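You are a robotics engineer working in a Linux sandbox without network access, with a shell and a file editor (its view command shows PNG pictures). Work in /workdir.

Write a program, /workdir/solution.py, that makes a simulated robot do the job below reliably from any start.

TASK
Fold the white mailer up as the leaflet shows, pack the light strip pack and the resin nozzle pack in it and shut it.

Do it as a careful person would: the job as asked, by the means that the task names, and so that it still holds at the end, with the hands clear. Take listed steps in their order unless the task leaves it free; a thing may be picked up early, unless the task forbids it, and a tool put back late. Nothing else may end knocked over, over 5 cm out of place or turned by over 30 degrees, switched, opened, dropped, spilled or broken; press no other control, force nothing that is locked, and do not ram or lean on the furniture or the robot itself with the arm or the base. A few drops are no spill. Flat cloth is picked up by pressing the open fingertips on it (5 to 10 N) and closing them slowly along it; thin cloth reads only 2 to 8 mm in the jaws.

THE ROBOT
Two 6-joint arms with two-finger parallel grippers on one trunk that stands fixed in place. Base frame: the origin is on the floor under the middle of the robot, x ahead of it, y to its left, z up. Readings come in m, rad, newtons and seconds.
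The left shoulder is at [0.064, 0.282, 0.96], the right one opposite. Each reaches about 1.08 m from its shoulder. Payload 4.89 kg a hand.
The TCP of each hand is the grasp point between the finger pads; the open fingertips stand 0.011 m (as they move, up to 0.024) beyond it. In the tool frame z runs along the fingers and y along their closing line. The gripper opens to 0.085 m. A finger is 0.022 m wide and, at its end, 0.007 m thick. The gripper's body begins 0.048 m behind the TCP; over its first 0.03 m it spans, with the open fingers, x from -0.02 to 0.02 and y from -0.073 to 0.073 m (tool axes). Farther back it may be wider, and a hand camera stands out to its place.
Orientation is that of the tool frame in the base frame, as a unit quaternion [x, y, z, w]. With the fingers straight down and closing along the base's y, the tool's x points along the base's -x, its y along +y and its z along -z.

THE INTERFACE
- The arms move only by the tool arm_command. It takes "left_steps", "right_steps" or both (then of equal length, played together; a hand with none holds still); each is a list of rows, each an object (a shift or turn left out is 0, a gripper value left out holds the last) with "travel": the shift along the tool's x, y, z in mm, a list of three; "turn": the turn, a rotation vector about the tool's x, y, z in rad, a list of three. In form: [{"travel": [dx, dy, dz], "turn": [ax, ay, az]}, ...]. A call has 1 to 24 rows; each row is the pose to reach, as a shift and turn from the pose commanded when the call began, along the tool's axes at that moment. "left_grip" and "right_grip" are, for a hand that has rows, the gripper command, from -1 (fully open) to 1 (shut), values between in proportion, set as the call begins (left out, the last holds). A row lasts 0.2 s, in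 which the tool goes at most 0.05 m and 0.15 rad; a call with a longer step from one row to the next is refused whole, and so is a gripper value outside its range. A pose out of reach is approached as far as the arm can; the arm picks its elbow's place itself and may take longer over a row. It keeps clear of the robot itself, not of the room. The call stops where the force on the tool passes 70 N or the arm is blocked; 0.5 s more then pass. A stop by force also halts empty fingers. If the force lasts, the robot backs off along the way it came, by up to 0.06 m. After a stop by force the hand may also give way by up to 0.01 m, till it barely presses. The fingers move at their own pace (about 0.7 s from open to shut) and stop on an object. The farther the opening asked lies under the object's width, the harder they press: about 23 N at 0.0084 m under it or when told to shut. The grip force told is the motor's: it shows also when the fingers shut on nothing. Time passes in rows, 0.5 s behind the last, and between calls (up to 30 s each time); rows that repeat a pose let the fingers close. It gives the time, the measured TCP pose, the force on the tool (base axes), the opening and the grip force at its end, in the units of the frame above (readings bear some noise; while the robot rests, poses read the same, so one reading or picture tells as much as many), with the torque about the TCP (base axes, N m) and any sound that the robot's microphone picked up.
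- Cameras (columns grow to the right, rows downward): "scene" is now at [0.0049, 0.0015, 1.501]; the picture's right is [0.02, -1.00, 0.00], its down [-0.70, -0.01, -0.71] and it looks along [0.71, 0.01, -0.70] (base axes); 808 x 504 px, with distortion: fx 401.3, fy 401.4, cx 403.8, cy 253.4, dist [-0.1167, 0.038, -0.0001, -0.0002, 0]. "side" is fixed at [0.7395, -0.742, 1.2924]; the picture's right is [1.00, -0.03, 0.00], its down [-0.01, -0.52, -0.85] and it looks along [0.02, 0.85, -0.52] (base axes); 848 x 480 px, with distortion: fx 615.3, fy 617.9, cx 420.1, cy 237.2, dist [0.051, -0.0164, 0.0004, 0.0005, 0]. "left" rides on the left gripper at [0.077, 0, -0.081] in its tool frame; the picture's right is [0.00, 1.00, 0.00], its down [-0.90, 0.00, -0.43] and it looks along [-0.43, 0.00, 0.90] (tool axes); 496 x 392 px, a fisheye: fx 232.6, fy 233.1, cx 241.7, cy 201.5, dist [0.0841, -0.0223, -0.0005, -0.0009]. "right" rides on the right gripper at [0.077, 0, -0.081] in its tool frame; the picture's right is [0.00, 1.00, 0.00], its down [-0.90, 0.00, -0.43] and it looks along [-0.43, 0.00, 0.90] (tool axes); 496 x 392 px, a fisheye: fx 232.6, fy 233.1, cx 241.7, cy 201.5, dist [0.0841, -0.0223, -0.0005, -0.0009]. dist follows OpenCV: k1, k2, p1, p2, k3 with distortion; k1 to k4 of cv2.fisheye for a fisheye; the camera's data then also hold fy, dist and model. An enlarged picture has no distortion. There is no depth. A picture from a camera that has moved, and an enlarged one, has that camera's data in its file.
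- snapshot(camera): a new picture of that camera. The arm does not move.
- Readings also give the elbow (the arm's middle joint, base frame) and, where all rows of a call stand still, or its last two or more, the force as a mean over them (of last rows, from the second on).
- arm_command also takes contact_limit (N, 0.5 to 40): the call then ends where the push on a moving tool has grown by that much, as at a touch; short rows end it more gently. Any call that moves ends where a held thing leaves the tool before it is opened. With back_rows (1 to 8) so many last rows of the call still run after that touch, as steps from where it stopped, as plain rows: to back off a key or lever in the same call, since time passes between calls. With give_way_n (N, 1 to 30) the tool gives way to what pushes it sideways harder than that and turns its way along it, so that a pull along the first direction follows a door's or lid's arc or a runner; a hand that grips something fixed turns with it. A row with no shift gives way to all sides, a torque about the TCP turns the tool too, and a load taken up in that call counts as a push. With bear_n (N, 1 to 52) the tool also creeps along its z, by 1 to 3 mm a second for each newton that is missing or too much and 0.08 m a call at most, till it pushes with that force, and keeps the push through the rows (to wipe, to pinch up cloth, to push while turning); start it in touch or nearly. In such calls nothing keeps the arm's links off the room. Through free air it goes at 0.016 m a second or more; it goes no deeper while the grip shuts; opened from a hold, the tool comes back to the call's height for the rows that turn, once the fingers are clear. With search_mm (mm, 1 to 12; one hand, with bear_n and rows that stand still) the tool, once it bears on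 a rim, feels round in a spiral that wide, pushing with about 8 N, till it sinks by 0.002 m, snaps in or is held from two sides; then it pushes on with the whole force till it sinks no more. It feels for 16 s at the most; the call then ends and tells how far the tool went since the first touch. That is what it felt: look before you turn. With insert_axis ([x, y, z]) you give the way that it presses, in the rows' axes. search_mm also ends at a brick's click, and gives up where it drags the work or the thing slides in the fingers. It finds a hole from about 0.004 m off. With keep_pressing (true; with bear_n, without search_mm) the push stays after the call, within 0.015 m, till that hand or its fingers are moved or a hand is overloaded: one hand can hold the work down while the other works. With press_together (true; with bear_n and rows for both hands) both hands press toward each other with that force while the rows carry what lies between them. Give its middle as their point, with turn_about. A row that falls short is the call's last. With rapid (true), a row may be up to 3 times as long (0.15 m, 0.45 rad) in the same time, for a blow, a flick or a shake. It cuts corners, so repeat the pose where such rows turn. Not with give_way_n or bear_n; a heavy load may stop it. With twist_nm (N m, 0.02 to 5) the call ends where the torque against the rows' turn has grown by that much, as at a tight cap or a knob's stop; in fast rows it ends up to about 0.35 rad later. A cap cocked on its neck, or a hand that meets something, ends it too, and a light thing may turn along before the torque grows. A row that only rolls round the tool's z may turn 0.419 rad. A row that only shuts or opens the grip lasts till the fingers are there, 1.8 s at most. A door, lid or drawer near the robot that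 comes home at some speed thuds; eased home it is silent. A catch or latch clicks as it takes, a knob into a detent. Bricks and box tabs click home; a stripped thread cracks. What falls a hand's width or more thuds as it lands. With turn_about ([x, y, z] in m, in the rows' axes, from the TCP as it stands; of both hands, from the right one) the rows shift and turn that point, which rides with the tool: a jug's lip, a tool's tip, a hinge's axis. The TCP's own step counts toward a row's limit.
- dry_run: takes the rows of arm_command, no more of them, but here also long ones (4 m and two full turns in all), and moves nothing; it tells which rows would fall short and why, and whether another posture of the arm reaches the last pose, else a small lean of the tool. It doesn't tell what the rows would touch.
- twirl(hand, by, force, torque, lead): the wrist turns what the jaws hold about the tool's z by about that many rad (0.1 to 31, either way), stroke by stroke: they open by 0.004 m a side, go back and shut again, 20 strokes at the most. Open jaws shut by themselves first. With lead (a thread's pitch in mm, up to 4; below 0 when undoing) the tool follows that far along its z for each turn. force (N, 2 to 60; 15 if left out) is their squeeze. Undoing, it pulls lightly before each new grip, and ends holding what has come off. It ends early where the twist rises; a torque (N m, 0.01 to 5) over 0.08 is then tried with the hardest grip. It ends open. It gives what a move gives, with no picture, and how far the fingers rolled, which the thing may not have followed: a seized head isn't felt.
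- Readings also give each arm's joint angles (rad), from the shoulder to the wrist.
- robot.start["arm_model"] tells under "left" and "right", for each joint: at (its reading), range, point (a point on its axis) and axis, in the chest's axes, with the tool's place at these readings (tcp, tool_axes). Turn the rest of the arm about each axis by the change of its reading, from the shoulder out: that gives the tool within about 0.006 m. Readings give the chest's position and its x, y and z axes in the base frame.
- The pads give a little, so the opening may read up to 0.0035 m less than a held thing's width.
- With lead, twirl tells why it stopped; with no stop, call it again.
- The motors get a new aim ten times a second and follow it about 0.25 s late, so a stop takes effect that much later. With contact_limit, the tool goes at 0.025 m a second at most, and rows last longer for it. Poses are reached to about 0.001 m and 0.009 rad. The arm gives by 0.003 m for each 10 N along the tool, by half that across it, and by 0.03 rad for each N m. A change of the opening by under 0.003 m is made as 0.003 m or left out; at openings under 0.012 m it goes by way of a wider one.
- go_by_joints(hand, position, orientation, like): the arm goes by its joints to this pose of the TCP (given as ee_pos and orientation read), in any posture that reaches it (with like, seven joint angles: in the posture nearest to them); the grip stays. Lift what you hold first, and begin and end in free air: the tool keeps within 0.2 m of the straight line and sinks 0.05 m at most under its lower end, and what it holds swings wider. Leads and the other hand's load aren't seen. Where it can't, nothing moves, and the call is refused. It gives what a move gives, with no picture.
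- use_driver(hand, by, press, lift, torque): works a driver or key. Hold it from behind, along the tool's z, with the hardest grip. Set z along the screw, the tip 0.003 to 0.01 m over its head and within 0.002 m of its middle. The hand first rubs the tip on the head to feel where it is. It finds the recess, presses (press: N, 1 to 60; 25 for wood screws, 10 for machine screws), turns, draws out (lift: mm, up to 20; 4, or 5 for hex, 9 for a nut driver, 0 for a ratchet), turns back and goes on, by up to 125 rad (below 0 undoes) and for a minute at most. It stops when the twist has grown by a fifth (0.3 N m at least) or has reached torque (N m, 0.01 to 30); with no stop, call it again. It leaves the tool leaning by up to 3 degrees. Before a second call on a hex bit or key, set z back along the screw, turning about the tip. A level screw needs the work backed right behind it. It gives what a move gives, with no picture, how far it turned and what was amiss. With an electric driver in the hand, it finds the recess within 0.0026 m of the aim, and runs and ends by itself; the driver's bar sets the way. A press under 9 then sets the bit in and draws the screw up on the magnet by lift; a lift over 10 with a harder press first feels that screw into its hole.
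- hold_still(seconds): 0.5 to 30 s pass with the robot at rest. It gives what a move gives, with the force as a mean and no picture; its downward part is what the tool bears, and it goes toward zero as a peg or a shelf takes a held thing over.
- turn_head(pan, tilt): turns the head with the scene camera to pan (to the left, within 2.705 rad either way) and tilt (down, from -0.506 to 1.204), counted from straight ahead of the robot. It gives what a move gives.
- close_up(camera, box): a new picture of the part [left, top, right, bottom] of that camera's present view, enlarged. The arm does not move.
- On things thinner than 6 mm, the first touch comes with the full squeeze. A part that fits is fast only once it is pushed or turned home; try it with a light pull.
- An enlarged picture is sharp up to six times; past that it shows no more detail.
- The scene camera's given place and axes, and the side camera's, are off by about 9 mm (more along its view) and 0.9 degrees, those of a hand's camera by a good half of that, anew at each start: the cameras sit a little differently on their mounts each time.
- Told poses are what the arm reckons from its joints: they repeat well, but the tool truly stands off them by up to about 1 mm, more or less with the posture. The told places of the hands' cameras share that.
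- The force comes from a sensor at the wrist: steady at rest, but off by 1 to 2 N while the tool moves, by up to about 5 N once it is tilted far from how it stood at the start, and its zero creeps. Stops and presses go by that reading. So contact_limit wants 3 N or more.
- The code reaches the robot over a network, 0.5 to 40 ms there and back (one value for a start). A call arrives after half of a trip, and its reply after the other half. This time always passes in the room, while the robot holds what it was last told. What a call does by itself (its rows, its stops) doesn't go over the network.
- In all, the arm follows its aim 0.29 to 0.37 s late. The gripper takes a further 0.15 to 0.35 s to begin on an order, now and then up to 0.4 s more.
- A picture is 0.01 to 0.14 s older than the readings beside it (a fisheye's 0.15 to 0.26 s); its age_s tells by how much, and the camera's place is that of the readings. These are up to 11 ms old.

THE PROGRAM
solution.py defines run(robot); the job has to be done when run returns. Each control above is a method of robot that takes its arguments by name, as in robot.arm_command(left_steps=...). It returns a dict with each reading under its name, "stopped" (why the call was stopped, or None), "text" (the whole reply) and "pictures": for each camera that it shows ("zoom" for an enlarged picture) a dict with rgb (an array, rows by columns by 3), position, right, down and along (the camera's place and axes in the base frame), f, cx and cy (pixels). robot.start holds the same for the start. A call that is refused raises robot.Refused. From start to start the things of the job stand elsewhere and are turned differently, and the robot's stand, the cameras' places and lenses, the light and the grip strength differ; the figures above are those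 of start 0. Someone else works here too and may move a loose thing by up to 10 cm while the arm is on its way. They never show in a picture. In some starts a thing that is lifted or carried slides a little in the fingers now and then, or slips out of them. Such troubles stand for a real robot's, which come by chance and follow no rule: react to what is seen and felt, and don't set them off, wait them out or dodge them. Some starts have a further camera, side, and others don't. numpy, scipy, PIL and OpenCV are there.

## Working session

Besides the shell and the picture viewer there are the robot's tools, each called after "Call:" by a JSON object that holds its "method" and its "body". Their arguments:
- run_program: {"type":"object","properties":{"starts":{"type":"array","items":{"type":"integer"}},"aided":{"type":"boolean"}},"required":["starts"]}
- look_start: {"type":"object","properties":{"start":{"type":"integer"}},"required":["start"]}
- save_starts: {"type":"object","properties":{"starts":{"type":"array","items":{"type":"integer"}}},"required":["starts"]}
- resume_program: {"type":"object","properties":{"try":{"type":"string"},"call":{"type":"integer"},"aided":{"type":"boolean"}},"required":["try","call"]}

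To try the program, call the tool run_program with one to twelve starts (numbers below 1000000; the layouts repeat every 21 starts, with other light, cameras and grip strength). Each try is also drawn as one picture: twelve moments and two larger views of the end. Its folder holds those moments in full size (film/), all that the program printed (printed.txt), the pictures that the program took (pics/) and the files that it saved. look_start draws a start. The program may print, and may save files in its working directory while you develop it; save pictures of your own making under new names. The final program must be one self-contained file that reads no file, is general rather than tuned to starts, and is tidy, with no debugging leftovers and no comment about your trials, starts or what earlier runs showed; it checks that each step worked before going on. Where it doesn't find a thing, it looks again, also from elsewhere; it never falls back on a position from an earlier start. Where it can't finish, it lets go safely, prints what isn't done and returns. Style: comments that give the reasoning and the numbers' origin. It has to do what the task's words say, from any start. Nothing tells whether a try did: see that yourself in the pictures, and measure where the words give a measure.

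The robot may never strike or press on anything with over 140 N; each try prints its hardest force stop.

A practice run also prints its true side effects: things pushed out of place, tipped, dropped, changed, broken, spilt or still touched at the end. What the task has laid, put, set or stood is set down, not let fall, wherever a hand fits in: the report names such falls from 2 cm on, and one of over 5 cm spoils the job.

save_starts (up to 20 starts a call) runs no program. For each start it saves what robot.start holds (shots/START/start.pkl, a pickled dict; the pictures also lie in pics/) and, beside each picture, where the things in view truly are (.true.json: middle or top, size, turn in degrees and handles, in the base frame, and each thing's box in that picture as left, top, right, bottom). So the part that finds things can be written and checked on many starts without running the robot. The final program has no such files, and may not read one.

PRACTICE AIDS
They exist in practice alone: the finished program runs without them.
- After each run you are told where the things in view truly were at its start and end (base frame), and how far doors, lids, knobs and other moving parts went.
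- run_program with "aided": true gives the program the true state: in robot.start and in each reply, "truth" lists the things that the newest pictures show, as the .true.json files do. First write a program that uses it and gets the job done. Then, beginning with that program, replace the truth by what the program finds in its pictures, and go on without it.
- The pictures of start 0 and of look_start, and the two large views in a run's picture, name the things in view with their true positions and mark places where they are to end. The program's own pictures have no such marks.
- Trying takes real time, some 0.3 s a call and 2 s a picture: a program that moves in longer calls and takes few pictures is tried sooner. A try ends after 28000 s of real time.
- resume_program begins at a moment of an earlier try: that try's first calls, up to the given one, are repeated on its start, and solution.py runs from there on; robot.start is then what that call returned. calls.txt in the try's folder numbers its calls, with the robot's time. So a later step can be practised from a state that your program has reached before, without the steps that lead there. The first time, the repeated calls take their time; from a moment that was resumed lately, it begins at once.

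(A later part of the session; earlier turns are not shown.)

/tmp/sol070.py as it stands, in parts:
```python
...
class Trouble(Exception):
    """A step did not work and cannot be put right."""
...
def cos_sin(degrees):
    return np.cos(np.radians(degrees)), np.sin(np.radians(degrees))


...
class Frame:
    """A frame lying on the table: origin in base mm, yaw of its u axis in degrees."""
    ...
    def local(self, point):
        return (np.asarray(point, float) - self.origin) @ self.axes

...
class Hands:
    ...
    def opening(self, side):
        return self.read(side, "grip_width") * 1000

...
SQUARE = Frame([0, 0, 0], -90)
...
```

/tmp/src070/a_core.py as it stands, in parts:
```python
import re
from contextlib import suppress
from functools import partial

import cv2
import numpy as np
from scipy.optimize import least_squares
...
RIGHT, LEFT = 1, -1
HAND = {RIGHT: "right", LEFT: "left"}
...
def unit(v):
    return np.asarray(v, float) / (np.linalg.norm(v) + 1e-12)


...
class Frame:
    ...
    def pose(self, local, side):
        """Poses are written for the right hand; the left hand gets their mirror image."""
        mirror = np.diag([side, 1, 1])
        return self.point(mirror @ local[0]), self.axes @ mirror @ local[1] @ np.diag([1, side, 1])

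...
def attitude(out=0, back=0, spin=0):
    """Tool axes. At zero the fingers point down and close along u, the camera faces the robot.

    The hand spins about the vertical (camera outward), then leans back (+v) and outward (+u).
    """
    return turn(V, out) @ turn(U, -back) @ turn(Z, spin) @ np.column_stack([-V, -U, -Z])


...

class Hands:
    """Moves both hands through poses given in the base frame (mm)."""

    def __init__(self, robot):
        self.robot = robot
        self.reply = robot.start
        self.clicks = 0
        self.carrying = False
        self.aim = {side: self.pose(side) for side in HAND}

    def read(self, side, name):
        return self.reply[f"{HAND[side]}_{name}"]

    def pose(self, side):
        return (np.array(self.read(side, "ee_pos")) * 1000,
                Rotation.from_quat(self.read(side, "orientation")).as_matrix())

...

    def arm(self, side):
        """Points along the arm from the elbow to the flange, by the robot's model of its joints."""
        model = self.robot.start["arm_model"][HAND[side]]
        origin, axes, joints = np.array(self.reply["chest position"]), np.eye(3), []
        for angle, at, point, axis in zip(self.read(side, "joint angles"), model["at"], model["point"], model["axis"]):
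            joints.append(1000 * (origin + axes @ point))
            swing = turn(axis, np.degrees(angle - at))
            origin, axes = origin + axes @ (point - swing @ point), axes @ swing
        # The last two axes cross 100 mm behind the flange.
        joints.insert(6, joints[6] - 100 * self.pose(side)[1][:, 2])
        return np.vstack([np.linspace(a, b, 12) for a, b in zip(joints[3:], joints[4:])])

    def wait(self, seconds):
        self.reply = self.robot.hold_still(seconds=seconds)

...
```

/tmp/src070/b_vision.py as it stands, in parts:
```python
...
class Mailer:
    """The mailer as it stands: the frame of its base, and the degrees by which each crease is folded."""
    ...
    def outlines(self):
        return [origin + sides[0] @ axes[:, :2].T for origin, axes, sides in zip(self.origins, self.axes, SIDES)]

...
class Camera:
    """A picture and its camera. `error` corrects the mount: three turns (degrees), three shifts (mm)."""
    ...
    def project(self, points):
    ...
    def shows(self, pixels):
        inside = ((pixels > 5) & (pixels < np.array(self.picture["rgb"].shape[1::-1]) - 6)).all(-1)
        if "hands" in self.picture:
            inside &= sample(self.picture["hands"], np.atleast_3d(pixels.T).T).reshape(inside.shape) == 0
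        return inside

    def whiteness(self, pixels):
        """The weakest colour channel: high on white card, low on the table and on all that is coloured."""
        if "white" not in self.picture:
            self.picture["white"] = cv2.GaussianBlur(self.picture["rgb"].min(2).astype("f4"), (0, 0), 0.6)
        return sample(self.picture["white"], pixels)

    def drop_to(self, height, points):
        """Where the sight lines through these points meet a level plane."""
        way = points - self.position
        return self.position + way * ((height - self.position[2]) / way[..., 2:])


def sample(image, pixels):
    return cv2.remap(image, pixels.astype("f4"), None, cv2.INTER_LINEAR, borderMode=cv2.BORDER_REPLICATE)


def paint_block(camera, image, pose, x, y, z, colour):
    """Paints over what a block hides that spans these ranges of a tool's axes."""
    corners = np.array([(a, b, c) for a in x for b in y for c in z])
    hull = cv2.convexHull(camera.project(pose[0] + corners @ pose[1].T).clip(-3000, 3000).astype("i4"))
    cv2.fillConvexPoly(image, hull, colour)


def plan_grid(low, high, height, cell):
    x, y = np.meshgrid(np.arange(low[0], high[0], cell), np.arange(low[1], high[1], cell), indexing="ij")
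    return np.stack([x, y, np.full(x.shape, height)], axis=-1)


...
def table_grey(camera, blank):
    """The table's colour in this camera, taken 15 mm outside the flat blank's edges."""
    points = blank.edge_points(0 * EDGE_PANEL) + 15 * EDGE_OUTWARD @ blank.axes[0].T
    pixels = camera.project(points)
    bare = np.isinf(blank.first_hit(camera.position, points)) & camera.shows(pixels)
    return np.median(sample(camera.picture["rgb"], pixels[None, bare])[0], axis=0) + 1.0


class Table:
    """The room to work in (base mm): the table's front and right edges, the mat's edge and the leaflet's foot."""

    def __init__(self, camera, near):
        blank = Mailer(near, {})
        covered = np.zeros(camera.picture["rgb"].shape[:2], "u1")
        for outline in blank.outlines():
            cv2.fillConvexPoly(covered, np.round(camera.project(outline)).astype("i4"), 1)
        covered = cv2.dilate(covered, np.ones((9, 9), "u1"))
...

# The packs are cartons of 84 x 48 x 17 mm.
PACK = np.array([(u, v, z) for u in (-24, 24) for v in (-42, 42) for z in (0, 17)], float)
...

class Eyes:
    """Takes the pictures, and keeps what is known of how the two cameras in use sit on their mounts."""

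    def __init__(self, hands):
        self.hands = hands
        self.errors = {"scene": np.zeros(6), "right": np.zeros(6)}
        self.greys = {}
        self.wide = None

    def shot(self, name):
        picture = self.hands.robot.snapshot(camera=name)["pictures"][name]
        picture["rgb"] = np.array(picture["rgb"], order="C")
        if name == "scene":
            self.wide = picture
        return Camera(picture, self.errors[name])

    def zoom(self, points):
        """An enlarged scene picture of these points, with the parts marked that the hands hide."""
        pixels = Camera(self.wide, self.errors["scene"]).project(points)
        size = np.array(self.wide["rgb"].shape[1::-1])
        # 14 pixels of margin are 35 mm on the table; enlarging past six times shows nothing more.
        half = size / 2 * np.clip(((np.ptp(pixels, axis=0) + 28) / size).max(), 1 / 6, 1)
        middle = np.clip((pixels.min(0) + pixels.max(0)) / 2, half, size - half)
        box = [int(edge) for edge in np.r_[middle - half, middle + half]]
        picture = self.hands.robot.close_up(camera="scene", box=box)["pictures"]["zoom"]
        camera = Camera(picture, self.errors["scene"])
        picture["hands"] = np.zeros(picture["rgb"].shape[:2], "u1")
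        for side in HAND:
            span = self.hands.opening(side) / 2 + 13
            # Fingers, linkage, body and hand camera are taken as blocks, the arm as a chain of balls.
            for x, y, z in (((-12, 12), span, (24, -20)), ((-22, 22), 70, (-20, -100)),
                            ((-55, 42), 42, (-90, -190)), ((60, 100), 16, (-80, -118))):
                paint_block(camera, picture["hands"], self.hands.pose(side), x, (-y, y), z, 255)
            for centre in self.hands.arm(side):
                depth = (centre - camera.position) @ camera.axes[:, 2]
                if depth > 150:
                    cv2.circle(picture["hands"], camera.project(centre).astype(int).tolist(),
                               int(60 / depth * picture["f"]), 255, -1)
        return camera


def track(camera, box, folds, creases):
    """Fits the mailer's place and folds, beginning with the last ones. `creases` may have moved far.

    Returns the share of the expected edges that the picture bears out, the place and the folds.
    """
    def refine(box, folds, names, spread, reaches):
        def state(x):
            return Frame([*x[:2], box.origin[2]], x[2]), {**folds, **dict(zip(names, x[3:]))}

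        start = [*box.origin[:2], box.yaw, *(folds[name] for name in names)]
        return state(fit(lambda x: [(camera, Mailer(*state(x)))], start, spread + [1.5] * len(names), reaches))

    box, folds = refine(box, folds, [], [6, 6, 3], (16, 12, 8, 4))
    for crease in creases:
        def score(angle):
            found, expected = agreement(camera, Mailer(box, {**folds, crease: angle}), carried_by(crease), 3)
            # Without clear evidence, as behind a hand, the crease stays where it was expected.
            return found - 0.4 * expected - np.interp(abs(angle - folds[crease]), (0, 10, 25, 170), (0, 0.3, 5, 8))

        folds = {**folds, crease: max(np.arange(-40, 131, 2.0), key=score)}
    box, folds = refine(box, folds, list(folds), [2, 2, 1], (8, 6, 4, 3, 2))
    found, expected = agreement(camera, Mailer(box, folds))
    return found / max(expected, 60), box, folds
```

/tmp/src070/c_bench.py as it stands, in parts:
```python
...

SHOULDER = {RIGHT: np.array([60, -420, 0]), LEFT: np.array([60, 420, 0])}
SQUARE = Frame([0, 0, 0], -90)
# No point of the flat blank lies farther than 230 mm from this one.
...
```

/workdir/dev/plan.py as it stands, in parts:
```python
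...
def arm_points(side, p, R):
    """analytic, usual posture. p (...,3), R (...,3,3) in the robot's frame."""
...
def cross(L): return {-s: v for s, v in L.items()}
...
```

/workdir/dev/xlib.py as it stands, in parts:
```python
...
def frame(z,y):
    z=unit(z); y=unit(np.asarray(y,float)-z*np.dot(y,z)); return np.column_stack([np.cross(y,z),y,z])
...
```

Call:
{"method": "resume_program", "body": {"try": "070_start208", "call": 85}}

```text
start 208: the program ran to its end; ended at 206 s after 20 calls; force stops 0; side effects: mailer is still touched; mailer front is still touched; picture: runs/074_start208/film.png
truly, at the start (base frame, m): white mailer middle [0.713, -0.119, 0.731], turned -95.0 degrees; light strip pack middle [0.823, -0.401, 0.738], turned -132.0 degrees; white mailer inside top [0.717, -0.119, 0.733], turned -95.0 degrees; resin nozzle pack middle [0.955, -0.394, 0.738], turned -32.0 degrees; white mailer left front ear middle [0.641, -0.003, 0.731], turned to -0.0 degrees (shut 90.0, open 0.0); white mailer left inner wall middle [0.729, 0.064, 0.731], turned to 0.0 degrees (shut 90.0, open 0.0); white mailer left wall top middle [0.727, 0.032, 0.731], turned to 0.0 degrees (shut 90.0, open 0.0); white mailer left outer wall middle [0.724, -0.001, 0.731], turned to -0.0 degrees (shut 90.0, open 0.0); white mailer front wall middle [0.631, -0.111, 0.731], turned to 0.0 degrees (shut 90.0, open 0.0); white mailer left back ear middle [0.805, -0.018, 0.731], turned to 0.0 degrees (shut 90.0, open 0.0); white mailer back wall middle [0.797, -0.126, 0.731], turned to -0.0 degrees (shut 90.0, open 0.0); white mailer right inner wall middle [0.697, -0.301, 0.731], turned to 0.0 degrees (shut 90.0, open 0.0); white mailer right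 front ear middle [0.622, -0.22, 0.731], turned to -0.0 degrees (shut 90.0, open 0.0); white mailer left lid wing middle [0.887, -0.035, 0.731], turned to 0.0 degrees (shut 90.0, open 0.0); white mailer right wall top middle [0.7, -0.269, 0.731], turned to 0.0 degrees (shut 90.0, open 0.0); white mailer right outer wall middle [0.703, -0.236, 0.731], turned to -0.0 degrees (shut 90.0, open 0.0)
truly, at the end (base frame, m): white mailer middle [0.615, -0.06, 0.731], turned -92.0 degrees; light strip pack middle [0.823, -0.401, 0.738], turned -132.0 degrees; white mailer inside top [0.619, -0.06, 0.733], turned -92.0 degrees; resin nozzle pack middle [0.955, -0.394, 0.738], turned -32.0 degrees; white mailer front wall middle [0.578, -0.059, 0.755], turned to 126.5 degrees (shut 90.0, open 0.0); white mailer back wall middle [0.694, -0.063, 0.747], turned to 30.6 degrees (shut 90.0, open 0.0); white mailer left front ear middle [0.58, 0.049, 0.755], turned to -4.2 degrees (shut 90.0, open 0.0); white mailer right outer wall middle [0.611, -0.178, 0.732], turned to 0.1 degrees (shut 90.0, open 0.0); white mailer right back ear middle [0.689, -0.171, 0.746], turned to 0.1 degrees (shut 90.0, open 0.0); white mailer right front ear middle [0.572, -0.168, 0.755], turned to -4.2 degrees (shut 90.0, open 0.0); white mailer left outer wall middle [0.619, 0.058, 0.732], turned to 0.1 degrees (shut 90.0, open 0.0); white mailer right wall top middle [0.61, -0.211, 0.732], turned to 0.0 degrees (shut 90.0, open 0.0); white mailer left wall top middle [0.62, 0.09, 0.732], turned to 0.0 degrees (shut 90.0, open 0.0); white mailer lid middle [0.764, -0.065, 0.789], turned to 0.3 degrees (shut 90.0, open 0.0); white mailer left back ear middle [0.696, 0.046, 0.746], turned to 0.1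 degrees (shut 90.0, open 0.0); white mailer right lid wing middle [0.762, -0.164, 0.789], turned to 0.0 degrees (shut 90.0, open 0.0)
truly, parts that move: white mailer left front ear turns from 90 (shut) to 0 (open) degrees: -0 at the start, -17.3 to -0 on the way, -4.2 at the end; white mailer left inner wall turns from 90 (shut) to 0 (open) degrees: 0 at the start, 0 to 0 on the way, 0 at the end; white mailer left wall top turns from 90 (shut) to 0 (open) degrees: 0 at the start, 0 to 0 on the way, 0 at the end; white mailer left outer wall turns from 90 (shut) to 0 (open) degrees: -0 at the start, -0 to 0.5 on the way, 0.1 at the end; white mailer front wall turns from 90 (shut) to 0 (open) degrees: 0 at the start, 0 to 142.8 on the way, 126.5 at the end; white mailer left back ear turns from 90 (shut) to 0 (open) degrees: 0 at the start, 0 to 0.1 on the way, 0.1 at the end; white mailer back wall turns from 90 (shut) to 0 (open) degrees: -0 at the start, -0 to 30.7 on the way, 30.6 at the end; white mailer right inner wall turns from 90 (shut) to 0 (open) degrees: 0 at the start, 0 to 0 on the way, 0 at the end
ok 140 ([30.3, 23.3, 2.8], [0.6, -3.8, 27.1]) ([-28.7, -33.5, 32.9], [0.5, -3.6, 3.7]) 61.2
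ok 142 ([30.3, 23.4, 2.8], [0.6, -3.5, 26.9]) ([-28.8, -32.8, 31.2], [0.4, -3.1, 6.3]) 61.2
ok 143 ([30.3, 23.5, 2.8], [0.6, -3.3, 26.8]) ([-28.9, -32.3, 30.5], [0.2, -3.9, 6.2]) 61.2
ok 144 ([30.3, 23.6, 2.8], [0.7, -3.2, 26.8]) ([-28.9, -32.2, 30.1], [-0.2, -4.3, 6.5]) 61.2
ok 145 ([30.3, 23.7, 2.8], [0.6, -2.8, 26.7]) ([-29.1, -31.5, 29.2], [-0.7, -5.3, 6.6]) 61.2
ok 146 ([30.3, 23.7, 2.8], [0.7, -2.6, 26.6]) ([-29.0, -31.0, 29.0], [-0.3, -5.2, 7.6]) 61.2
ok 147 ([30.3, 23.8, 2.7], [0.7, -2.3, 26.5]) ([-28.9, -30.5, 28.5], [-0.9, -6.1, 6.9]) 61.2
ok 148 ([30.2, 23.9, 2.6], [0.7, -2.1, 26.4]) ([-29.0, -30.3, 28.1], [-0.7, -6.8, 7.5]) 61.2
ok 149 ([30.3, 24.0, 2.6], [0.7, -1.8, 26.4]) ([-28.7, -29.9, 27.7], [-0.2, -7.1, 7.3]) 61.2
ok 150 ([30.1, 24.2, 2.6], [1.2, -2.1, 28.1]) ([-29.1, -29.4, 27.4], [-2.4, -7.6, 8.3]) 61.6
```

```bash
cd /workdir; ls shots | tr '\n' ' '; ls shots/20 shots/20/pics; cat dev/vlib.py; cat dev/simclear.py | head -40; python3 - <<'E'
import pickle,numpy as np
for s in (20,41,62,83,9):
    d=pickle.load(open(f'/workdir/shots/{s}/start.pkl','rb'))
    print(s,d['left_ee_pos'],d['right_ee_pos'],d['head pan, tilt'],list(d['pictures']))
E
```

```text
0 1 10 11 12 13 14 15 16 17 18 19 2 20 3 4 41 5 6 62 7 8 83 9 shots/20:
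pics
start.pkl

shots/20/pics:
000_left.json
000_left.png
000_left.true.json
000_right.json
000_right.png
000_right.true.json
000_scene.json
000_scene.png
000_scene.true.json
000_side.json
000_side.png
000_side.true.json
import sys,glob,pickle,json,time,numpy as np,cv2
sys.path.insert(0,'/workdir/dev')
exec(''.join(open(f).read() for f in sorted(glob.glob('/workdir/src/*.py'))))
np.set_printoptions(precision=2,suppress=True,linewidth=200)
def overlay(cam,m,k=1.0,reach=2):
    im=cv2.resize(cam.picture['rgb'][...,::-1],None,fx=k,fy=k,interpolation=cv2.INTER_CUBIC).copy()
    sh,f,px,st=m.edges(cam); off,s=find_steps(cam,px[sh],st[sh],reach)
    for p,q in zip(px[sh],s): cv2.circle(im,tuple(int(v) for v in np.round(((p+0.5)*k-0.5)*8)),10,(0,200,0) if q>0.5 else (0,0,255),-1,cv2.LINE_AA,3)
    return im
def true_frame(T):
    # averages all flat panel centres for finer resolution
    m=[t for t in T if t['name']=='white mailer'][0]; c=np.array(m['centre'])*1000
    loc={'inner wall':(183.0,0),'wall top':(150.6,0),'outer wall':(117.6,0)}
    P=[(0,0)];Q=[c[:2]]
    for t in T:
        n=t['name'].replace('white mailer ','')
        if abs(t.get('now',9))>2: continue
        p={'front wall':(0,-83.6),'back wall':(0,83.6),'lid':(0,165.35),'tuck flap':(0,243.9)}.get(n)
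        for k,v in loc.items():
            if n.endswith(k): p=(v[0]*(1 if n.startswith('right') else -1),0)
        if p: P.append(p);Q.append(np.array(t['centre'][:2])*1000)
    P=np.array(P,float)@[1,1j];Q=np.array(Q)@[1,1j]
    if len(P)<3: return Frame([*c[:2],730],m['yaw'])
    r=((Q-Q.mean())*(P-P.mean()).conj()).sum(); r/=abs(r); o=Q.mean()-r*P.mean()
    return Frame([o.real,o.imag,730],np.degrees(np.angle(r)))
def stream(r):
    f=open(f'/workdir/runs/{r}/data.pkl','rb'); out=[]
    while True:
        try: out.append(pickle.load(f))
        except EOFError: return out
def fat(p):
    p=dict(p); p['rgb']=cv2.imdecode(p['rgb'],1)
    if 'hands' in p: p['hands']=cv2.imdecode(p['hands'],0)
    return p
def pic(r,n):
    p=json.load(open(f'/workdir/runs/{r}/pics/{n}.json')); p['rgb']=cv2.imread(f'/workdir/runs/{r}/pics/{n}.png')[...,::-1].copy(); return p
"""offline: bring_to + clear_packs with ideal moves on the saved layouts"""
exec(open('/workdir/dev/vlib.py').read())
rng=np.random.default_rng(1)
def layout(n):
    T={}
    for f in glob.glob(f'/workdir/shots/{n}/pics/*.true.json'):
        for v in json.load(open(f)).values():
            if isinstance(v,list):
                for t in v: T[t['name']]=t
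    st=pickle.load(open(f'/workdir/shots/{n}/start.pkl','rb')); cam=Camera(st['pictures']['scene'],np.zeros(6))
    box=search_mailer(cam,Frame(cam.drop_to(730,cam.position+cam.axes[:,2]),0),{},350,range(0,360,5))
    tb=Table(cam,box); m=T['white mailer']; d=np.array(m['centre'])*1000-box.origin
    tb.front=min((590,640,690),key=lambda f:abs(f-tb.front-d[0])); tb.left=min((137,187,237,287),key=lambda f:abs(f-tb.left-d[1])); tb.right=tb.left-680; tb.back=tb.back+d[0]
    return dict(box=(m['centre'][0]*1000,m['centre'][1]*1000,m['yaw']),packs={k:(T[k]['centre'][0]*1000,T[k]['centre'][1]*1000,T[k]['yaw']+90) for k in PACKS},table=vars(tb))
try: L=pickle.load(open('/workdir/dev/layouts.pkl','rb'))
except Exception: L={n:layout(n) for n in range(20)}; pickle.dump(L,open('/workdir/dev/layouts.pkl','wb'))
class Sim(Job):
    def __init__(s,l,shift):
        s.folds=dict.fromkeys(list(PANELS)[1:],0.0); s.table=Table.__new__(Table); vars(s.table).update(l['table'])
        s.box=Frame([*l['box'][:2],730],l['box'][2]); s.P={k:Frame([*v[:2],730],v[2]) for k,v in l['packs'].items()}; s.ev=[]; s.locked=lambda side: False
        if shift:
            k=PACKS[rng.integers(2)]
            for _ in range(100):
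                f=Frame(s.P[k].origin+[*(rng.uniform(30,100)*np.array(cos_sin(rng.uniform(0,360)))),0],s.P[k].yaw)
                o=s.P[PACKS[1-PACKS.index(k)]]
                if cKDTree(s.box.point(EDGE_POINT)).query(f.point(PACK))[0].min()>10 and not f.near(o,90,360) and f.origin[0]>s.table.front+40 and f.origin[1]>s.table.right+40 and f.origin[0]<s.table.back-40 and np.abs(s.box.local(f.origin)-[0,46,0]).max()>200: s.P[k]=f; break
    def look(s,*a): pass
    def park(s,*a): pass
    def duster_on_blank(s): return None
    def find_pack(s,n): return s.P[n]
    def pick(s,n,p): s.held=n; s.ev.append(n[0].upper())
    def over_pack(s,p,z): return p
    def carry(s,p): s.P[s.held]=p; s.ev[-1]+='(%d,%d)'%(s.table.left-238-p.origin[1],p.origin[0]-s.table.front-22)
    def set_down(s): pass
    def drag(s,side,way):
        way=way[np.abs(way[:,3]-way[0,3])<=84]; f=s.frame_at(way[-1]); sw=abs(way[-1,3]-way[0,3]); s.ev.append('d')
        s.box=Frame(f.origin+[*rng.normal(0,1.5+sw/8,2),0],f.yaw+rng.normal(0,0.7+sw/10))
for n,l in L.items():
    s=Sim(l,False)
    try: s.to_edge()
20 [0.3642, 0.528, 1.0483] [0.4733, 0.0297, 1.071] [0.667, 0.782] ['scene', 'right', 'left', 'side']
41 [0.421, 0.4915, 1.033] [0.5563, 0.0675, 1.0228] [0.496, 0.822] ['scene', 'right', 'left', 'side']
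62 [0.4931, 0.5613, 1.0712] [0.5592, 0.0355, 1.0311] [0.684, 0.799] ['scene', 'right', 'left', 'side']
83 [0.4475, 0.5256, 0.9885] [0.5501, 0.106, 0.9643] [0.641, 0.789] ['scene', 'right', 'left', 'side']
9 [0.6235, 0.2335, 1.0442] [0.7066, -0.2909, 1.02] [0.059, 0.806] ['scene', 'right', 'left', 'side']
```

View /workdir/shots/20/pics/000_scene.png

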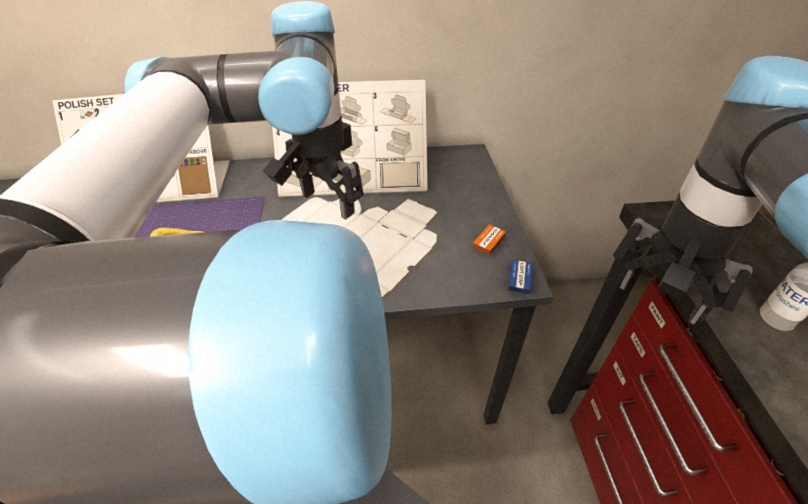

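```bash
cd /workdir && python3 - <<'E'
import re
s=open('src/a_core.py').read()
s=s.replace('''import re
from contextlib import suppress
from functools import partial
''','''import re
from collections import namedtuple
from contextlib import suppress
from functools import partial
from itertools import product
''')
a=s.index('    def arm(self, side):'); b=s.index('    def wait(self, seconds):')
s=s[:a]+s[b:]
s=s.replace('''class Hands:
''','''# The arms' measures are those of the robot's arm model; the links' radii are taken from its pictures.
SHOULDER = {RIGHT: np.array([60, -420, 960]), LEFT: np.array([60, 420, 960])}
UPPER_ARM, FOREARM = 423.5, 392
BALLS = np.repeat([56, 60, 42, 42, 42, 42], 8)


def from_shoulder(side, point):
    return (point - SHOULDER[side]) * [1, 1, 0]


def bearing(side, point):
    return np.degrees(np.arctan2(*from_shoulder(side, point)[1::-1]))


def arm_shape(side, poses):
    """The arm, elbow up, for each of these poses of its hand: a row of balls along its links, the mm of
    stretch that it has left, and how far (in about the same measure) it is from its joints' other limits."""
    point, axes = map(np.array, zip(*poses))
    wrist = point - 242 * axes[..., 2]
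    x, y, _ = (wrist - SHOULDER[side]).T
    # The arm's plane passes 127 mm outside the wrist, whose middle link is square to the hand and 100 mm long.
    pan = np.arctan2(y, x) - side * np.arcsin(np.minimum(127 / np.hypot(x, y), 1))
    ahead = np.column_stack([np.cos(pan), np.sin(pan), 0 * pan])
    inward = side * np.cross(Z, ahead)
    link = side * np.cross(axes[..., 2], inward)
    squareness = np.linalg.norm(link, axis=1)
    link /= squareness[:, None] + 1e-9
    bend = wrist - 100 * link
    end = bend - 127 * inward
    span = end - SHOULDER[side]
    stretch = np.linalg.norm(span, axis=1)
    lift = np.arctan2(span[:, 2], (span * ahead).sum(1)) + np.arccos(
        np.clip((UPPER_ARM ** 2 + stretch ** 2 - FOREARM ** 2) / (2 * UPPER_ARM * stretch), -1, 1))
    elbow = SHOULDER[side] + UPPER_ARM * (np.cos(lift)[:, None] * ahead + np.sin(lift)[:, None] * Z)
    links = ((SHOULDER[side] + 138 * inward, elbow + 138 * inward), (elbow - 55 * inward, elbow + 200 * inward),
             (elbow, end), (end - 45 * inward, bend), (bend - 50 * link, wrist),
             (wrist - 50 * axes[..., 2], point - 90 * axes[..., 2]))
    roll = np.degrees(np.arccos(np.clip(-(link * axes[..., 0]).sum(1), -1, 1)))
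    limits = [stretch - 135, np.hypot(x, y) - 140, 3 * (172 - roll), 300 * (squareness - 0.15)]
    return (np.concatenate([np.linspace(a, b, 8, axis=1) for a, b in links], axis=1),
            UPPER_ARM + FOREARM - 6 - stretch, np.min(limits, axis=0))


def within_reach(side, pose):
    """A pose in free air, drawn toward the shoulder as far as it lies out of reach."""
    lacking = max(-arm_shape(side, [pose])[1][0], 0)
    return pose[0] - 1.2 * lacking * unit(from_shoulder(side, pose[0])), pose[1]


class Hands:
''')
open('src/a_core.py','w').write(s)
E
cat > /tmp/t6.py <<'E'
exec(open('/workdir/dev/plan.py').read())
rng=np.random.default_rng(0)
for side in HAND:
    poses=[SQUARE.pose((np.array([rng.uniform(0,400),rng.uniform(500,800),rng.uniform(740,950)]),attitude(rng.uniform(0,60),rng.uniform(-40,20),rng.uniform(-80,90))),side) for _ in range(50)]
    X,st,lim=arm_shape(side,poses); a=arm_points(side,np.array([p for p,_ in poses]),np.array([r for _,r in poses]))
    print(np.abs(X[:,::8]-a['X'][:,::6]).max(), np.abs(X[:,7::8]-a['X'][:,5::6]).max(), np.abs(809.5-st-a['D']).max(), lim.min(), np.abs(a['q7']).max())
E
python3 /tmp/t6.py
```

```text
976.5842820019495 976.5842820019495 827.4105218166412 97.6050947200993 125.09599103650453
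977.2753644933364 977.2753644933364 802.5390055607627 112.69482764241981 96.18310024734075
```

```bash
cd /workdir && python3 - <<'E'
s=open('src/b_vision.py').read()
a=s.index('class Table:'); b=s.index('# The packs are cartons')
s=s[:a]+'''def table_turn(camera, height):
    """The degrees by which the table is turned in the base frame.

    Its edges, the mat's and the foot of the leaflets all run the same way: summed along that way, the
    steps in the picture stand out most.
    """
    centre = camera.drop_to(height, camera.position + camera.axes[:, 2])
    grid = plan_grid((-350, -500), (500, 500), 0, 3)

    def score(yaw):
        pixels = camera.project(Frame(centre, yaw).point(grid))
        light, seen = np.log(camera.whiteness(pixels) + 10), camera.shows(pixels)
        return ((np.clip(light[2:] - light[:-2], -0.15, 0.15) * (seen[2:] & seen[:-2])).sum(1) ** 2).sum()

    looking = np.degrees(np.arctan2(camera.axes[1, 2], camera.axes[0, 2]))
    rough = max(looking + np.arange(-30, 30), key=score)
    return max(rough + np.arange(-1, 1, 0.1), key=score)


class Table(Frame):
    """The room to work in: the table's front and right edges, the mat's edge and the leaflet's foot.

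    They are given in the base frame turned square to the table: x across its front edge, y along it.
    """

    def __init__(self, camera, box):
        super().__init__(box.origin * Z, table_turn(camera, box.origin[2]))
        blank, near = Mailer(box, {}), self.local(box.origin)
        covered = np.zeros(camera.picture["rgb"].shape[:2], "u1")
        for outline in blank.outlines():
            cv2.fillConvexPoly(covered, np.round(camera.project(outline)).astype("i4"), 1)
        covered = cv2.dilate(covered, np.ones((9, 9), "u1"))
        grid = plan_grid(near[:2] - [330, 750], near[:2] + 450, 0, 1.5)
        x, y, pixels = grid[:, 0, 0], grid[0, :, 1], camera.project(self.point(grid))
        seen = camera.shows(pixels) & (sample(covered, pixels) == 0)
        colours = cv2.GaussianBlur(sample(camera.picture["rgb"], pixels).astype("f4") + 1, (5, 1), 0)
        red, green, blue = np.moveaxis(np.log(colours / table_grey(camera, blank)), 2, 0)

        purple = (seen & (blue - green > 0.25) & (red > green)).sum(0) > 60
        self.left = y[purple].min() if purple.any() else y[-1]
        band = (y < self.left - 15) & (y > self.left - 500)

        # The top is lighter than the table's front face: coming toward the robot, that is the first long step.
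        plain = seen & (np.abs(blue - red) < 0.3)
        light = (red + green + blue) / 3
        step = np.clip(light[4:] - light[:-4], 0, 0.4) * (plain[4:] & plain[:-4])
        votes = step[:, band].mean(1) * (x[2:-2] < near[0] + 60)
        if votes.max() < 0.04:
            raise Trouble("the table's front edge is not in view")
        last = np.flatnonzero(votes > 0.6 * votes.max())[-1]
        self.front = x[max(last - 5, 0) + votes[max(last - 5, 0):last + 1].argmax() + 2]

        # To the right of the blank, the table ends at the first change of tint that runs along all of it.
        tint = (blue - red)[np.abs(x - self.front - 180) < 160]
        votes = np.abs(np.median(tint[:, 8:] - tint[:, :-8], axis=0)) * (y[4:-4] < near[1] - 260)
        self.right = y[np.flatnonzero(votes >= min(0.07, votes.max()))[-1] + 2]

        white = (seen & (light > 0.45))[:, band].mean(1) > 0.22
        self.back = x[white & (x > self.front + 300)].min(initial=x[-1])
        self.corners = self.point(list(product((self.front, self.back), (self.left, self.right), [0])))

    def place(self, x, y, swing=0):
        """A frame on the table whose v axis points away from the front edge, or `swing` degrees left of that."""
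        return Frame(self.point((x, y, 0)), self.yaw - 90 + swing)

    def inside(self, points):
        """How far these points lie inside the free part of the table's top."""
        x, y, _ = np.atleast_2d(self.local(points)).T
        return np.min([x - self.front, self.back - x, y - self.right, self.left - y])

    def headroom(self, balls):
        """How far an arm's balls keep from the table, the leaflets, what stands to the right, and the robot's stand."""
        x, y, z = np.moveaxis(self.local(balls), -1, 0)
        # A counter, 135 mm higher than the table, begins 185 mm to its right; bottles stand well back on it.
        gaps = [np.maximum(self.front - x, z), np.maximum(self.back - x, z - 300) - 10,
                np.maximum(y - self.right + 185, z - 135) - 10, np.maximum(y - self.right + 270, z - 330) - 10,
                np.maximum(balls[..., 0] - 200, balls[..., 2] - 800) - 10]
        return (np.min(gaps, axis=0) - BALLS).min()


'''+s[b:]
a=s.index('class Eyes:'); b=s.index('def track(')
s=s[:a]+'''class Eyes:
    """Takes the pictures, and keeps what is known of how the cameras sit on their mounts."""

    def __init__(self, hands):
        self.hands = hands
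        self.errors = {name: np.zeros(6) for name in ("scene", *HAND.values())}
        self.greys = {}
        self.wide = None

    def shot(self, name):
        picture = self.hands.robot.snapshot(camera=name)["pictures"][name]
        picture["rgb"] = np.array(picture["rgb"], order="C")
        if name != "scene":
            return Camera(picture, self.errors[name])
        self.wide = picture
        return self.past_arms(picture)

    def zoom(self, points):
        """An enlarged scene picture of these points."""
        pixels = Camera(self.wide, self.errors["scene"]).project(points)
        size = np.array(self.wide["rgb"].shape[1::-1])
        # 14 pixels of margin are 35 mm on the table; enlarging past six times shows nothing more.
        half = size / 2 * np.clip(((np.ptp(pixels, axis=0) + 28) / size).max(), 1 / 6, 1)
        middle = np.clip((pixels.min(0) + pixels.max(0)) / 2, half, size - half)
        box = [int(edge) for edge in np.r_[middle - half, middle + half]]
        return self.past_arms(self.hands.robot.close_up(camera="scene", box=box)["pictures"]["zoom"])

    def past_arms(self, picture):
        """The scene camera with this picture, and the parts of it marked that the arms hide."""
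        camera = Camera(picture, self.errors["scene"])
        picture["hands"] = np.zeros(picture["rgb"].shape[:2], "u1")
        for side in HAND:
            pose, span = self.hands.pose(side), self.hands.opening(side) / 2 + 13
            # Fingers, linkage, body and hand camera are taken as blocks.
            for x, y, z in (((-12, 12), span, (24, -20)), ((-22, 22), 70, (-20, -100)),
                            ((-55, 42), 42, (-90, -190)), ((60, 100), 16, (-80, -118))):
                paint_block(camera, picture["hands"], pose, x, (-y, y), z, 255)
            for centre, radius in zip(arm_shape(side, [pose])[0][0], BALLS + 12):
                # A ball hides what its outline, seen from the camera, encloses.
                sight = unit(centre - camera.position)
                across = unit(np.cross(sight, Z))
                ring = centre + radius * np.column_stack(cos_sin(np.arange(0, 360, 30))) @ [across, np.cross(sight, across)]
                if sight @ camera.axes[:, 2] > 0.55:
                    cv2.fillConvexPoly(picture["hands"], camera.project(ring).astype("i4"), 255)
        return camera


'''+s[b:]
open('src/b_vision.py','w').write(s)
s=open('src/c_bench.py').read()
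s=s.replace('SHOULDER = {RIGHT: np.array([60, -420, 0]), LEFT: np.array([60, 420, 0])}\n','')
s=s.replace('''def from_shoulder(side, point):
    return (point - SHOULDER[side]) * [1, 1, 0]


''','')
open('src/c_bench.py','w').write(s)
E
python3 /tmp/t6.py
cat > /tmp/t7.py <<'E'
exec(open('/workdir/dev/vlib.py').read())
class R:
    def __init__(s,st): s.start=st
    def snapshot(s,camera): return s.start
ims=[]
for n in list(range(21))+[41,62,83]:
    st=pickle.load(open(f'/workdir/shots/{n}/start.pkl','rb')); e=Eyes(Hands(R(st))); t=time.time(); cam=e.shot('scene')
    print(n,'%.1f'%table_turn(cam,730),'(%.1fs)'%(time.time()-t),end='; ')
    if n in (0,9,20,41,62,83):
        im=cam.picture['rgb'][...,::-1].copy(); c,_=cv2.findContours(cam.picture['hands'],cv2.RETR_LIST,cv2.CHAIN_APPROX_NONE); cv2.drawContours(im,c,-1,(0,0,255),2); ims.append(cv2.resize(im,None,fx=.6,fy=.6))
cv2.imwrite('/tmp/o.png',np.vstack([np.hstack(ims[:3]),np.hstack(ims[3:])]))
E
python3 /tmp/t7.py
```

```text
2.7549060632736655e-07 1.8366040421824437e-07 2.0958020741090877e-07 97.6050947200993 125.09599103650453
2.7446560579846846e-07 1.8297703263669973e-07 1.8705725324252853e-07 105.77276137271534 96.18310024734075
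0 -0.3 (0.9s); 1 -0.1 (0.8s); 2 0.4 (0.9s); 3 -1.2 (0.8s); 4 -0.6 (0.9s); 5 -0.4 (0.8s); 6 -1.0 (0.8s); 7 0.4 (0.8s); 8 -1.0 (0.8s); 9 -0.4 (0.9s); 10 -0.1 (0.8s); 11 0.3 (0.8s); 12 0.6 (0.8s); 13 -0.7 (0.7s); 14 -1.1 (0.7s); 15 -1.8 (0.7s); 16 -0.3 (0.7s); 17 -0.0 (0.7s); 18 -0.2 (0.8s); 19 -0.1 (0.8s); 20 44.5 (0.8s); 41 45.2 (0.8s); 62 44.3 (0.8s); 83 44.7 (0.8s); 
```

View /tmp/o.png

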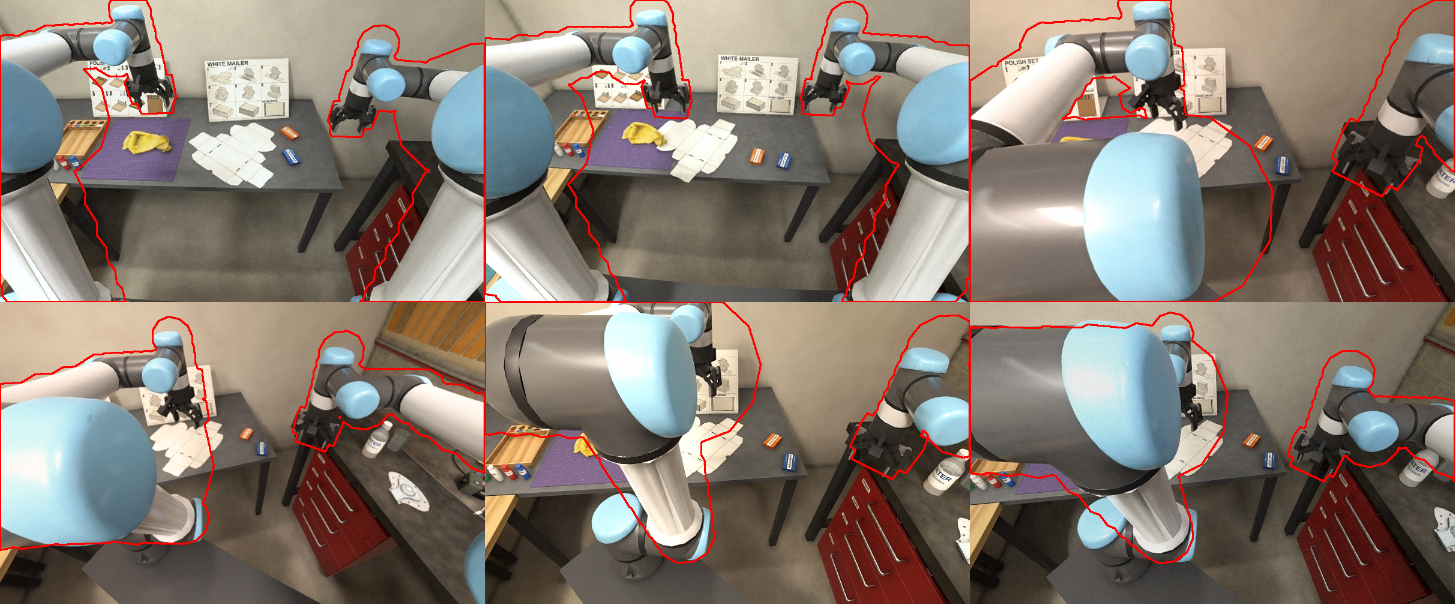

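```bash
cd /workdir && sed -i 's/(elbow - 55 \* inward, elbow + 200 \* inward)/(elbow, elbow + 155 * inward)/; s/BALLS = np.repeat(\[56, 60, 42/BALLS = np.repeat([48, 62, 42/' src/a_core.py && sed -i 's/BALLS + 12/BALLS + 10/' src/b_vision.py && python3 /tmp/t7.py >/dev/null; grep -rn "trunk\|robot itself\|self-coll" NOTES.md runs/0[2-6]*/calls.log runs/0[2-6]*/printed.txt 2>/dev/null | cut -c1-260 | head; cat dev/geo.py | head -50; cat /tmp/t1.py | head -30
```

```text
runs/043_start7/calls.log:181:#263 t=519.2 [1] n=10 {1: 40} {} e=[[0.0, 0.0, 0.0]] F=[[-0.0, -0.0, 2.0], [-3.0, 0.0, 2.0]] | the right forearm leant on something, up to 45 N hardest press of base, trunk or arm so far: 33 N stops so far: 1 stopped in row 7 (rig
runs/043_start7/calls.log:182:#265 t=521.3 [1] n=5 {1: 56.0} {} e=[[0.1, -0.2, 0.0]] F=[[-1.0, 0.0, 3.0], [-1.0, 1.0, 3.0]] | the right forearm leant on something, up to 16 N hardest press of base, trunk or arm so far: 33 N stops so far: 1
runs/043_start7/calls.log:183:#266 t=522.2 [1] n=5 {} {} e=[[0.0, 0.0, 0.0]] F=[[-1.0, 0.0, 2.0], [-1.0, -0.0, 1.0]] | the right forearm leant on something, up to 43 N hardest press of base, trunk or arm so far: 33 N stops so far: 2 stopped in row 2 (right han
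runs/043_start7/calls.log:184:#267 t=524.3 [-1] n=5 {-1: 18.8} {} e=[[-0.7, -0.1, 0.2]] F=[[-1.0, 0.0, 2.0], [-1.0, -0.0, 0.0]] | the right forearm leant on something, up to 9 N hardest press of base, trunk or arm so far: 33 N stops so far: 2
runs/043_start7/calls.log:185:#268 t=526.9 [-1] n=10 {} {} e=[[-0.0, 0.1, -0.4]] F=[[-1.0, 0.0, 3.0], [-1.0, 0.0, -1.0]] | the right forearm leant on something, up to 9 N hardest press of base, trunk or arm so far: 33 N stops so far: 2
runs/043_start7/calls.log:186:#269 t=529.9 [1, -1] n=11 {} {} e=[[0.8, -0.6, -0.1], [-0.2, 0.2, 0.2]] F=[[0.0, 0.0, -0.0], [-0.0, -1.0, 1.0]] | the right forearm leant on something, up to 6 N hardest press of base, trunk or arm so far: 33 N stops so far: 2
runs/043_start7/calls.log:187:#271 t=534.5 [1] n=15 {1: 50} {} e=[[-0.7, -1.3, 0.5]] F=[[0.0, 1.0, 0.0], [-1.0, -1.0, 0.0]] | hardest press of base, trunk or arm so far: 33 N stops so far: 2
runs/043_start7/calls.log:188:#277 t=537.0 [1] n=4 {} {} e=[[-1.7, -0.7, 1.2]] F=[[-0.0, 1.0, 1.0], [-1.0, -1.0, 0.0]] | hardest press of base, trunk or arm so far: 33 N stops so far: 2
runs/043_start7/calls.log:189:#278 t=538.8 [1] n=7 {} {'contact_limit': 6} e=[[-1.2, -0.5, 0.0]] F=[[0.0, 1.0, 1.0], [-1.0, -1.0, 0.0]] | hardest press of base, trunk or arm so far: 33 N stops so far: 2 stopped in row 6 (right hand): the force on the tool chan
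runs/043_start7/calls.log:190:#279 t=541.2 [1] n=9 {} {'bear_n': 14, 'keep_pressing': True} e=[[-1.2, -0.1, 0.0]] F=[[-2.0, -1.0, 13.0], [-1.0, -1.0, 1.0]] | hardest press of base, trunk or arm so far: 33 N stops so far: 2
import numpy as np, cv2, pickle
from scipy.spatial.transform import Rotation as Rot
from scipy.spatial import ConvexHull, cKDTree
def _r(ax,a): return Rot.from_rotvec(np.asarray(ax,float)*a).as_matrix()
def mx(P): return [(-u,v) for u,v in P]
def my(P): return [(u,-v) for u,v in P]
def sym(P): return P+mx(P)[::-1]
EAR=[(84.8,57.2),(130.3,57.3),(134.2,61.3),(134.2,94.7),(109.3,109),(84.8,111.6)]
WING=[(77.1,114.5),(88.7,118),(100.6,125.8),(114.5,141.6),(126.5,160),(126.5,193.2),(77.1,210.3)]
OUT=[(88.2,-54),(93,-55.4),(147.1,-55.4),(147.1,55.4),(93,55.4),(88.2,54)]
TOP=[(147.1,-51.5),(154.1,-51.5),(154.1,51.5),(147.1,51.5)]
INN=[(154.1,-51.5),(210.1,-48.2),(210.1,48.2),(154.1,51.5)]
PAN={'base':(None,None,None,[(-88.2,-54),(88.2,-54),(88.2,54),(-88.2,54)]),
 'front':('base',(0,-54),(-1,0),sym([(84.8,-54),(84.8,-113.2)])),
 'back':('base',(0,54),(1,0),sym([(84.8,54),(84.8,113.2)])),
 'lid':('back',(0,113.2),(1,0),sym([(77.1,113.2),(77.1,217.5)])),
 'tuck':('lid',(0,217.5),(1,0),sym([(72.2,217.5),(72.2,250),(66.3,264.4),(52,270.3)]))}
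for s,n in ((1,'R'),(-1,'L')):
    f=(lambda P:P) if s>0 else mx
    PAN[n+'fe']=('front',(s*84.8,0),(0,-s),f(my(EAR))); PAN[n+'be']=('back',(s*84.8,0),(0,-s),f(EAR))
    PAN[n+'wing']=('lid',(s*77.1,0),(0,-s),f(WING)); PAN[n+'out']=('base',(s*88.2,0),(0,-s),f(OUT))
    PAN[n+'top']=(n+'out',(s*147.1,0),(0,-s),f(TOP)); PAN[n+'in']=(n+'top',(s*154.1,0),(0,-s),f(INN))
def frames(A):
    T={'base':(np.eye(3),np.array([0,0,1.4]))}
    for n,(par,p,ax,_) in PAN.items():
        if par is None: continue
        R,t=T[par]; Q=_r((*ax,0),np.radians(A.get(n,0))); p=np.array([*p,0.])
        T[n]=(R@Q,t+R@(p-Q@p))
    return T
def poly_sdf(P,Q):
    P=np.asarray(P,float); a=P; b=np.roll(P,-1,0); e=b-a
    w=Q[:,None,:]-a; t=np.clip((w*e).sum(-1)/(e*e).sum(-1),0,1)
    d=np.linalg.norm(w-t[...,None]*e,axis=-1).min(1)
    cr=e[:,0]*w[...,1]-e[:,1]*w[...,0]
    return np.where((cr>=0).all(1)|(cr<=0).all(1),-d,d)
def panel_dist(n,T,X):
    R,t=T[n]; L=(X-t)@R; a=poly_sdf(PAN[n][3],L[:,:2]); b=np.abs(L[:,2])-1.4
    return np.hypot(np.maximum(a,0),np.maximum(b,0))+np.minimum(np.maximum(a,b),0)
def boxv(x,y,z): return np.array([(a,b,c) for a in x for b in y for c in z],float)
def prism(yz,hx): return np.array([(s*hx,y,z) for y,z in yz for s in (-1,1)],float)
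def bar(a,b,r,hx): return prism([(p[0]+r*np.cos(t),p[1]+r*np.sin(t)) for p in (a,b) for t in np.arange(8)*np.pi/4],hx)
def tipz(w): return -77.5+np.sqrt(57.5**2-(w/2-5.6)**2)+44.3
def grip_parts(w):
    G={}; tz=tipz(w); h=w/2
    ang=np.arcsin((37-0)/57.5)-np.arcsin((h-5.6)/57.5)
    kn=np.array([30.6,-83.5])+31.8*np.array([np.cos(ang-0.13),np.sin(ang-0.13)])
    for s,n in ((1,'+'),(-1,'-')):
        m=np.array([1,s,1.])
        G['pad'+n]=boxv((-11,11),(h,h+6.5),(tz-37.5,tz))*m
        G['backing'+n]=prism([(h+6,tz-6),(h+10,tz-6),(h+12.5,tz-10),(h+12.5,tz-38),(h+6,tz-38)],7.5)*m
exec(open('/workdir/dev/fake.py').read())
class T: front, left, right, back = 640, 287, -393, 1100
job = Fake(T); H = job.hands
job.box = Frame([662, 49, 730], -90); job.pack = Frame([800, -280, 730], -90)
def bring_to(x, y, slack): job.box = Frame([x, y, 730], -90)
job.bring_to = bring_to
for s in HAND: H.at[s] = SQUARE.pose((np.array([490, 540, 990]), attitude()), s)
H.aim = dict(H.at)
for n, f in job.steps()[1:]: f()
print(len(H.rec))
worst = {}
for r in H.rec:
    (A, NA), (B, NB) = clouds(r, RIGHT), clouds(r, LEFT)
    w = worst.setdefault(r[0], [(1e9,), (1e9,)])
    if np.linalg.norm(r[1][RIGHT][0] - r[1][LEFT][0]) < 400:
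        d, i = cKDTree(A).query(B, distance_upper_bound=60); k = d.argmin()
        if np.isfinite(d[k]): w[0] = min(w[0], (round(d[k], 1), str(NA[i[k]]), str(NB[k])))
    for s in r[5]:
        X, N = clouds(r, s)
        d = np.hypot(np.maximum(T.front - X[:, 0], 0), np.maximum(X[:, 2] - 730, 0) + np.maximum(700 - X[:, 2], 0)) + np.minimum(0, np.maximum(T.front - X[:, 0], X[:, 2] - 730))
        k = d.argmin(); w[1] = min(w[1], (round(d[k], 1), HAND[s], str(N[k]), r[3].local(X[k]).round().tolist()))
for k, v in worst.items():
    if v[0][0] < 30 or v[1][0] < 14: print(k, '| hands', v[0] if v[0][0] < 30 else '', '| table', v[1] if v[1][0] < 14 else '')
```

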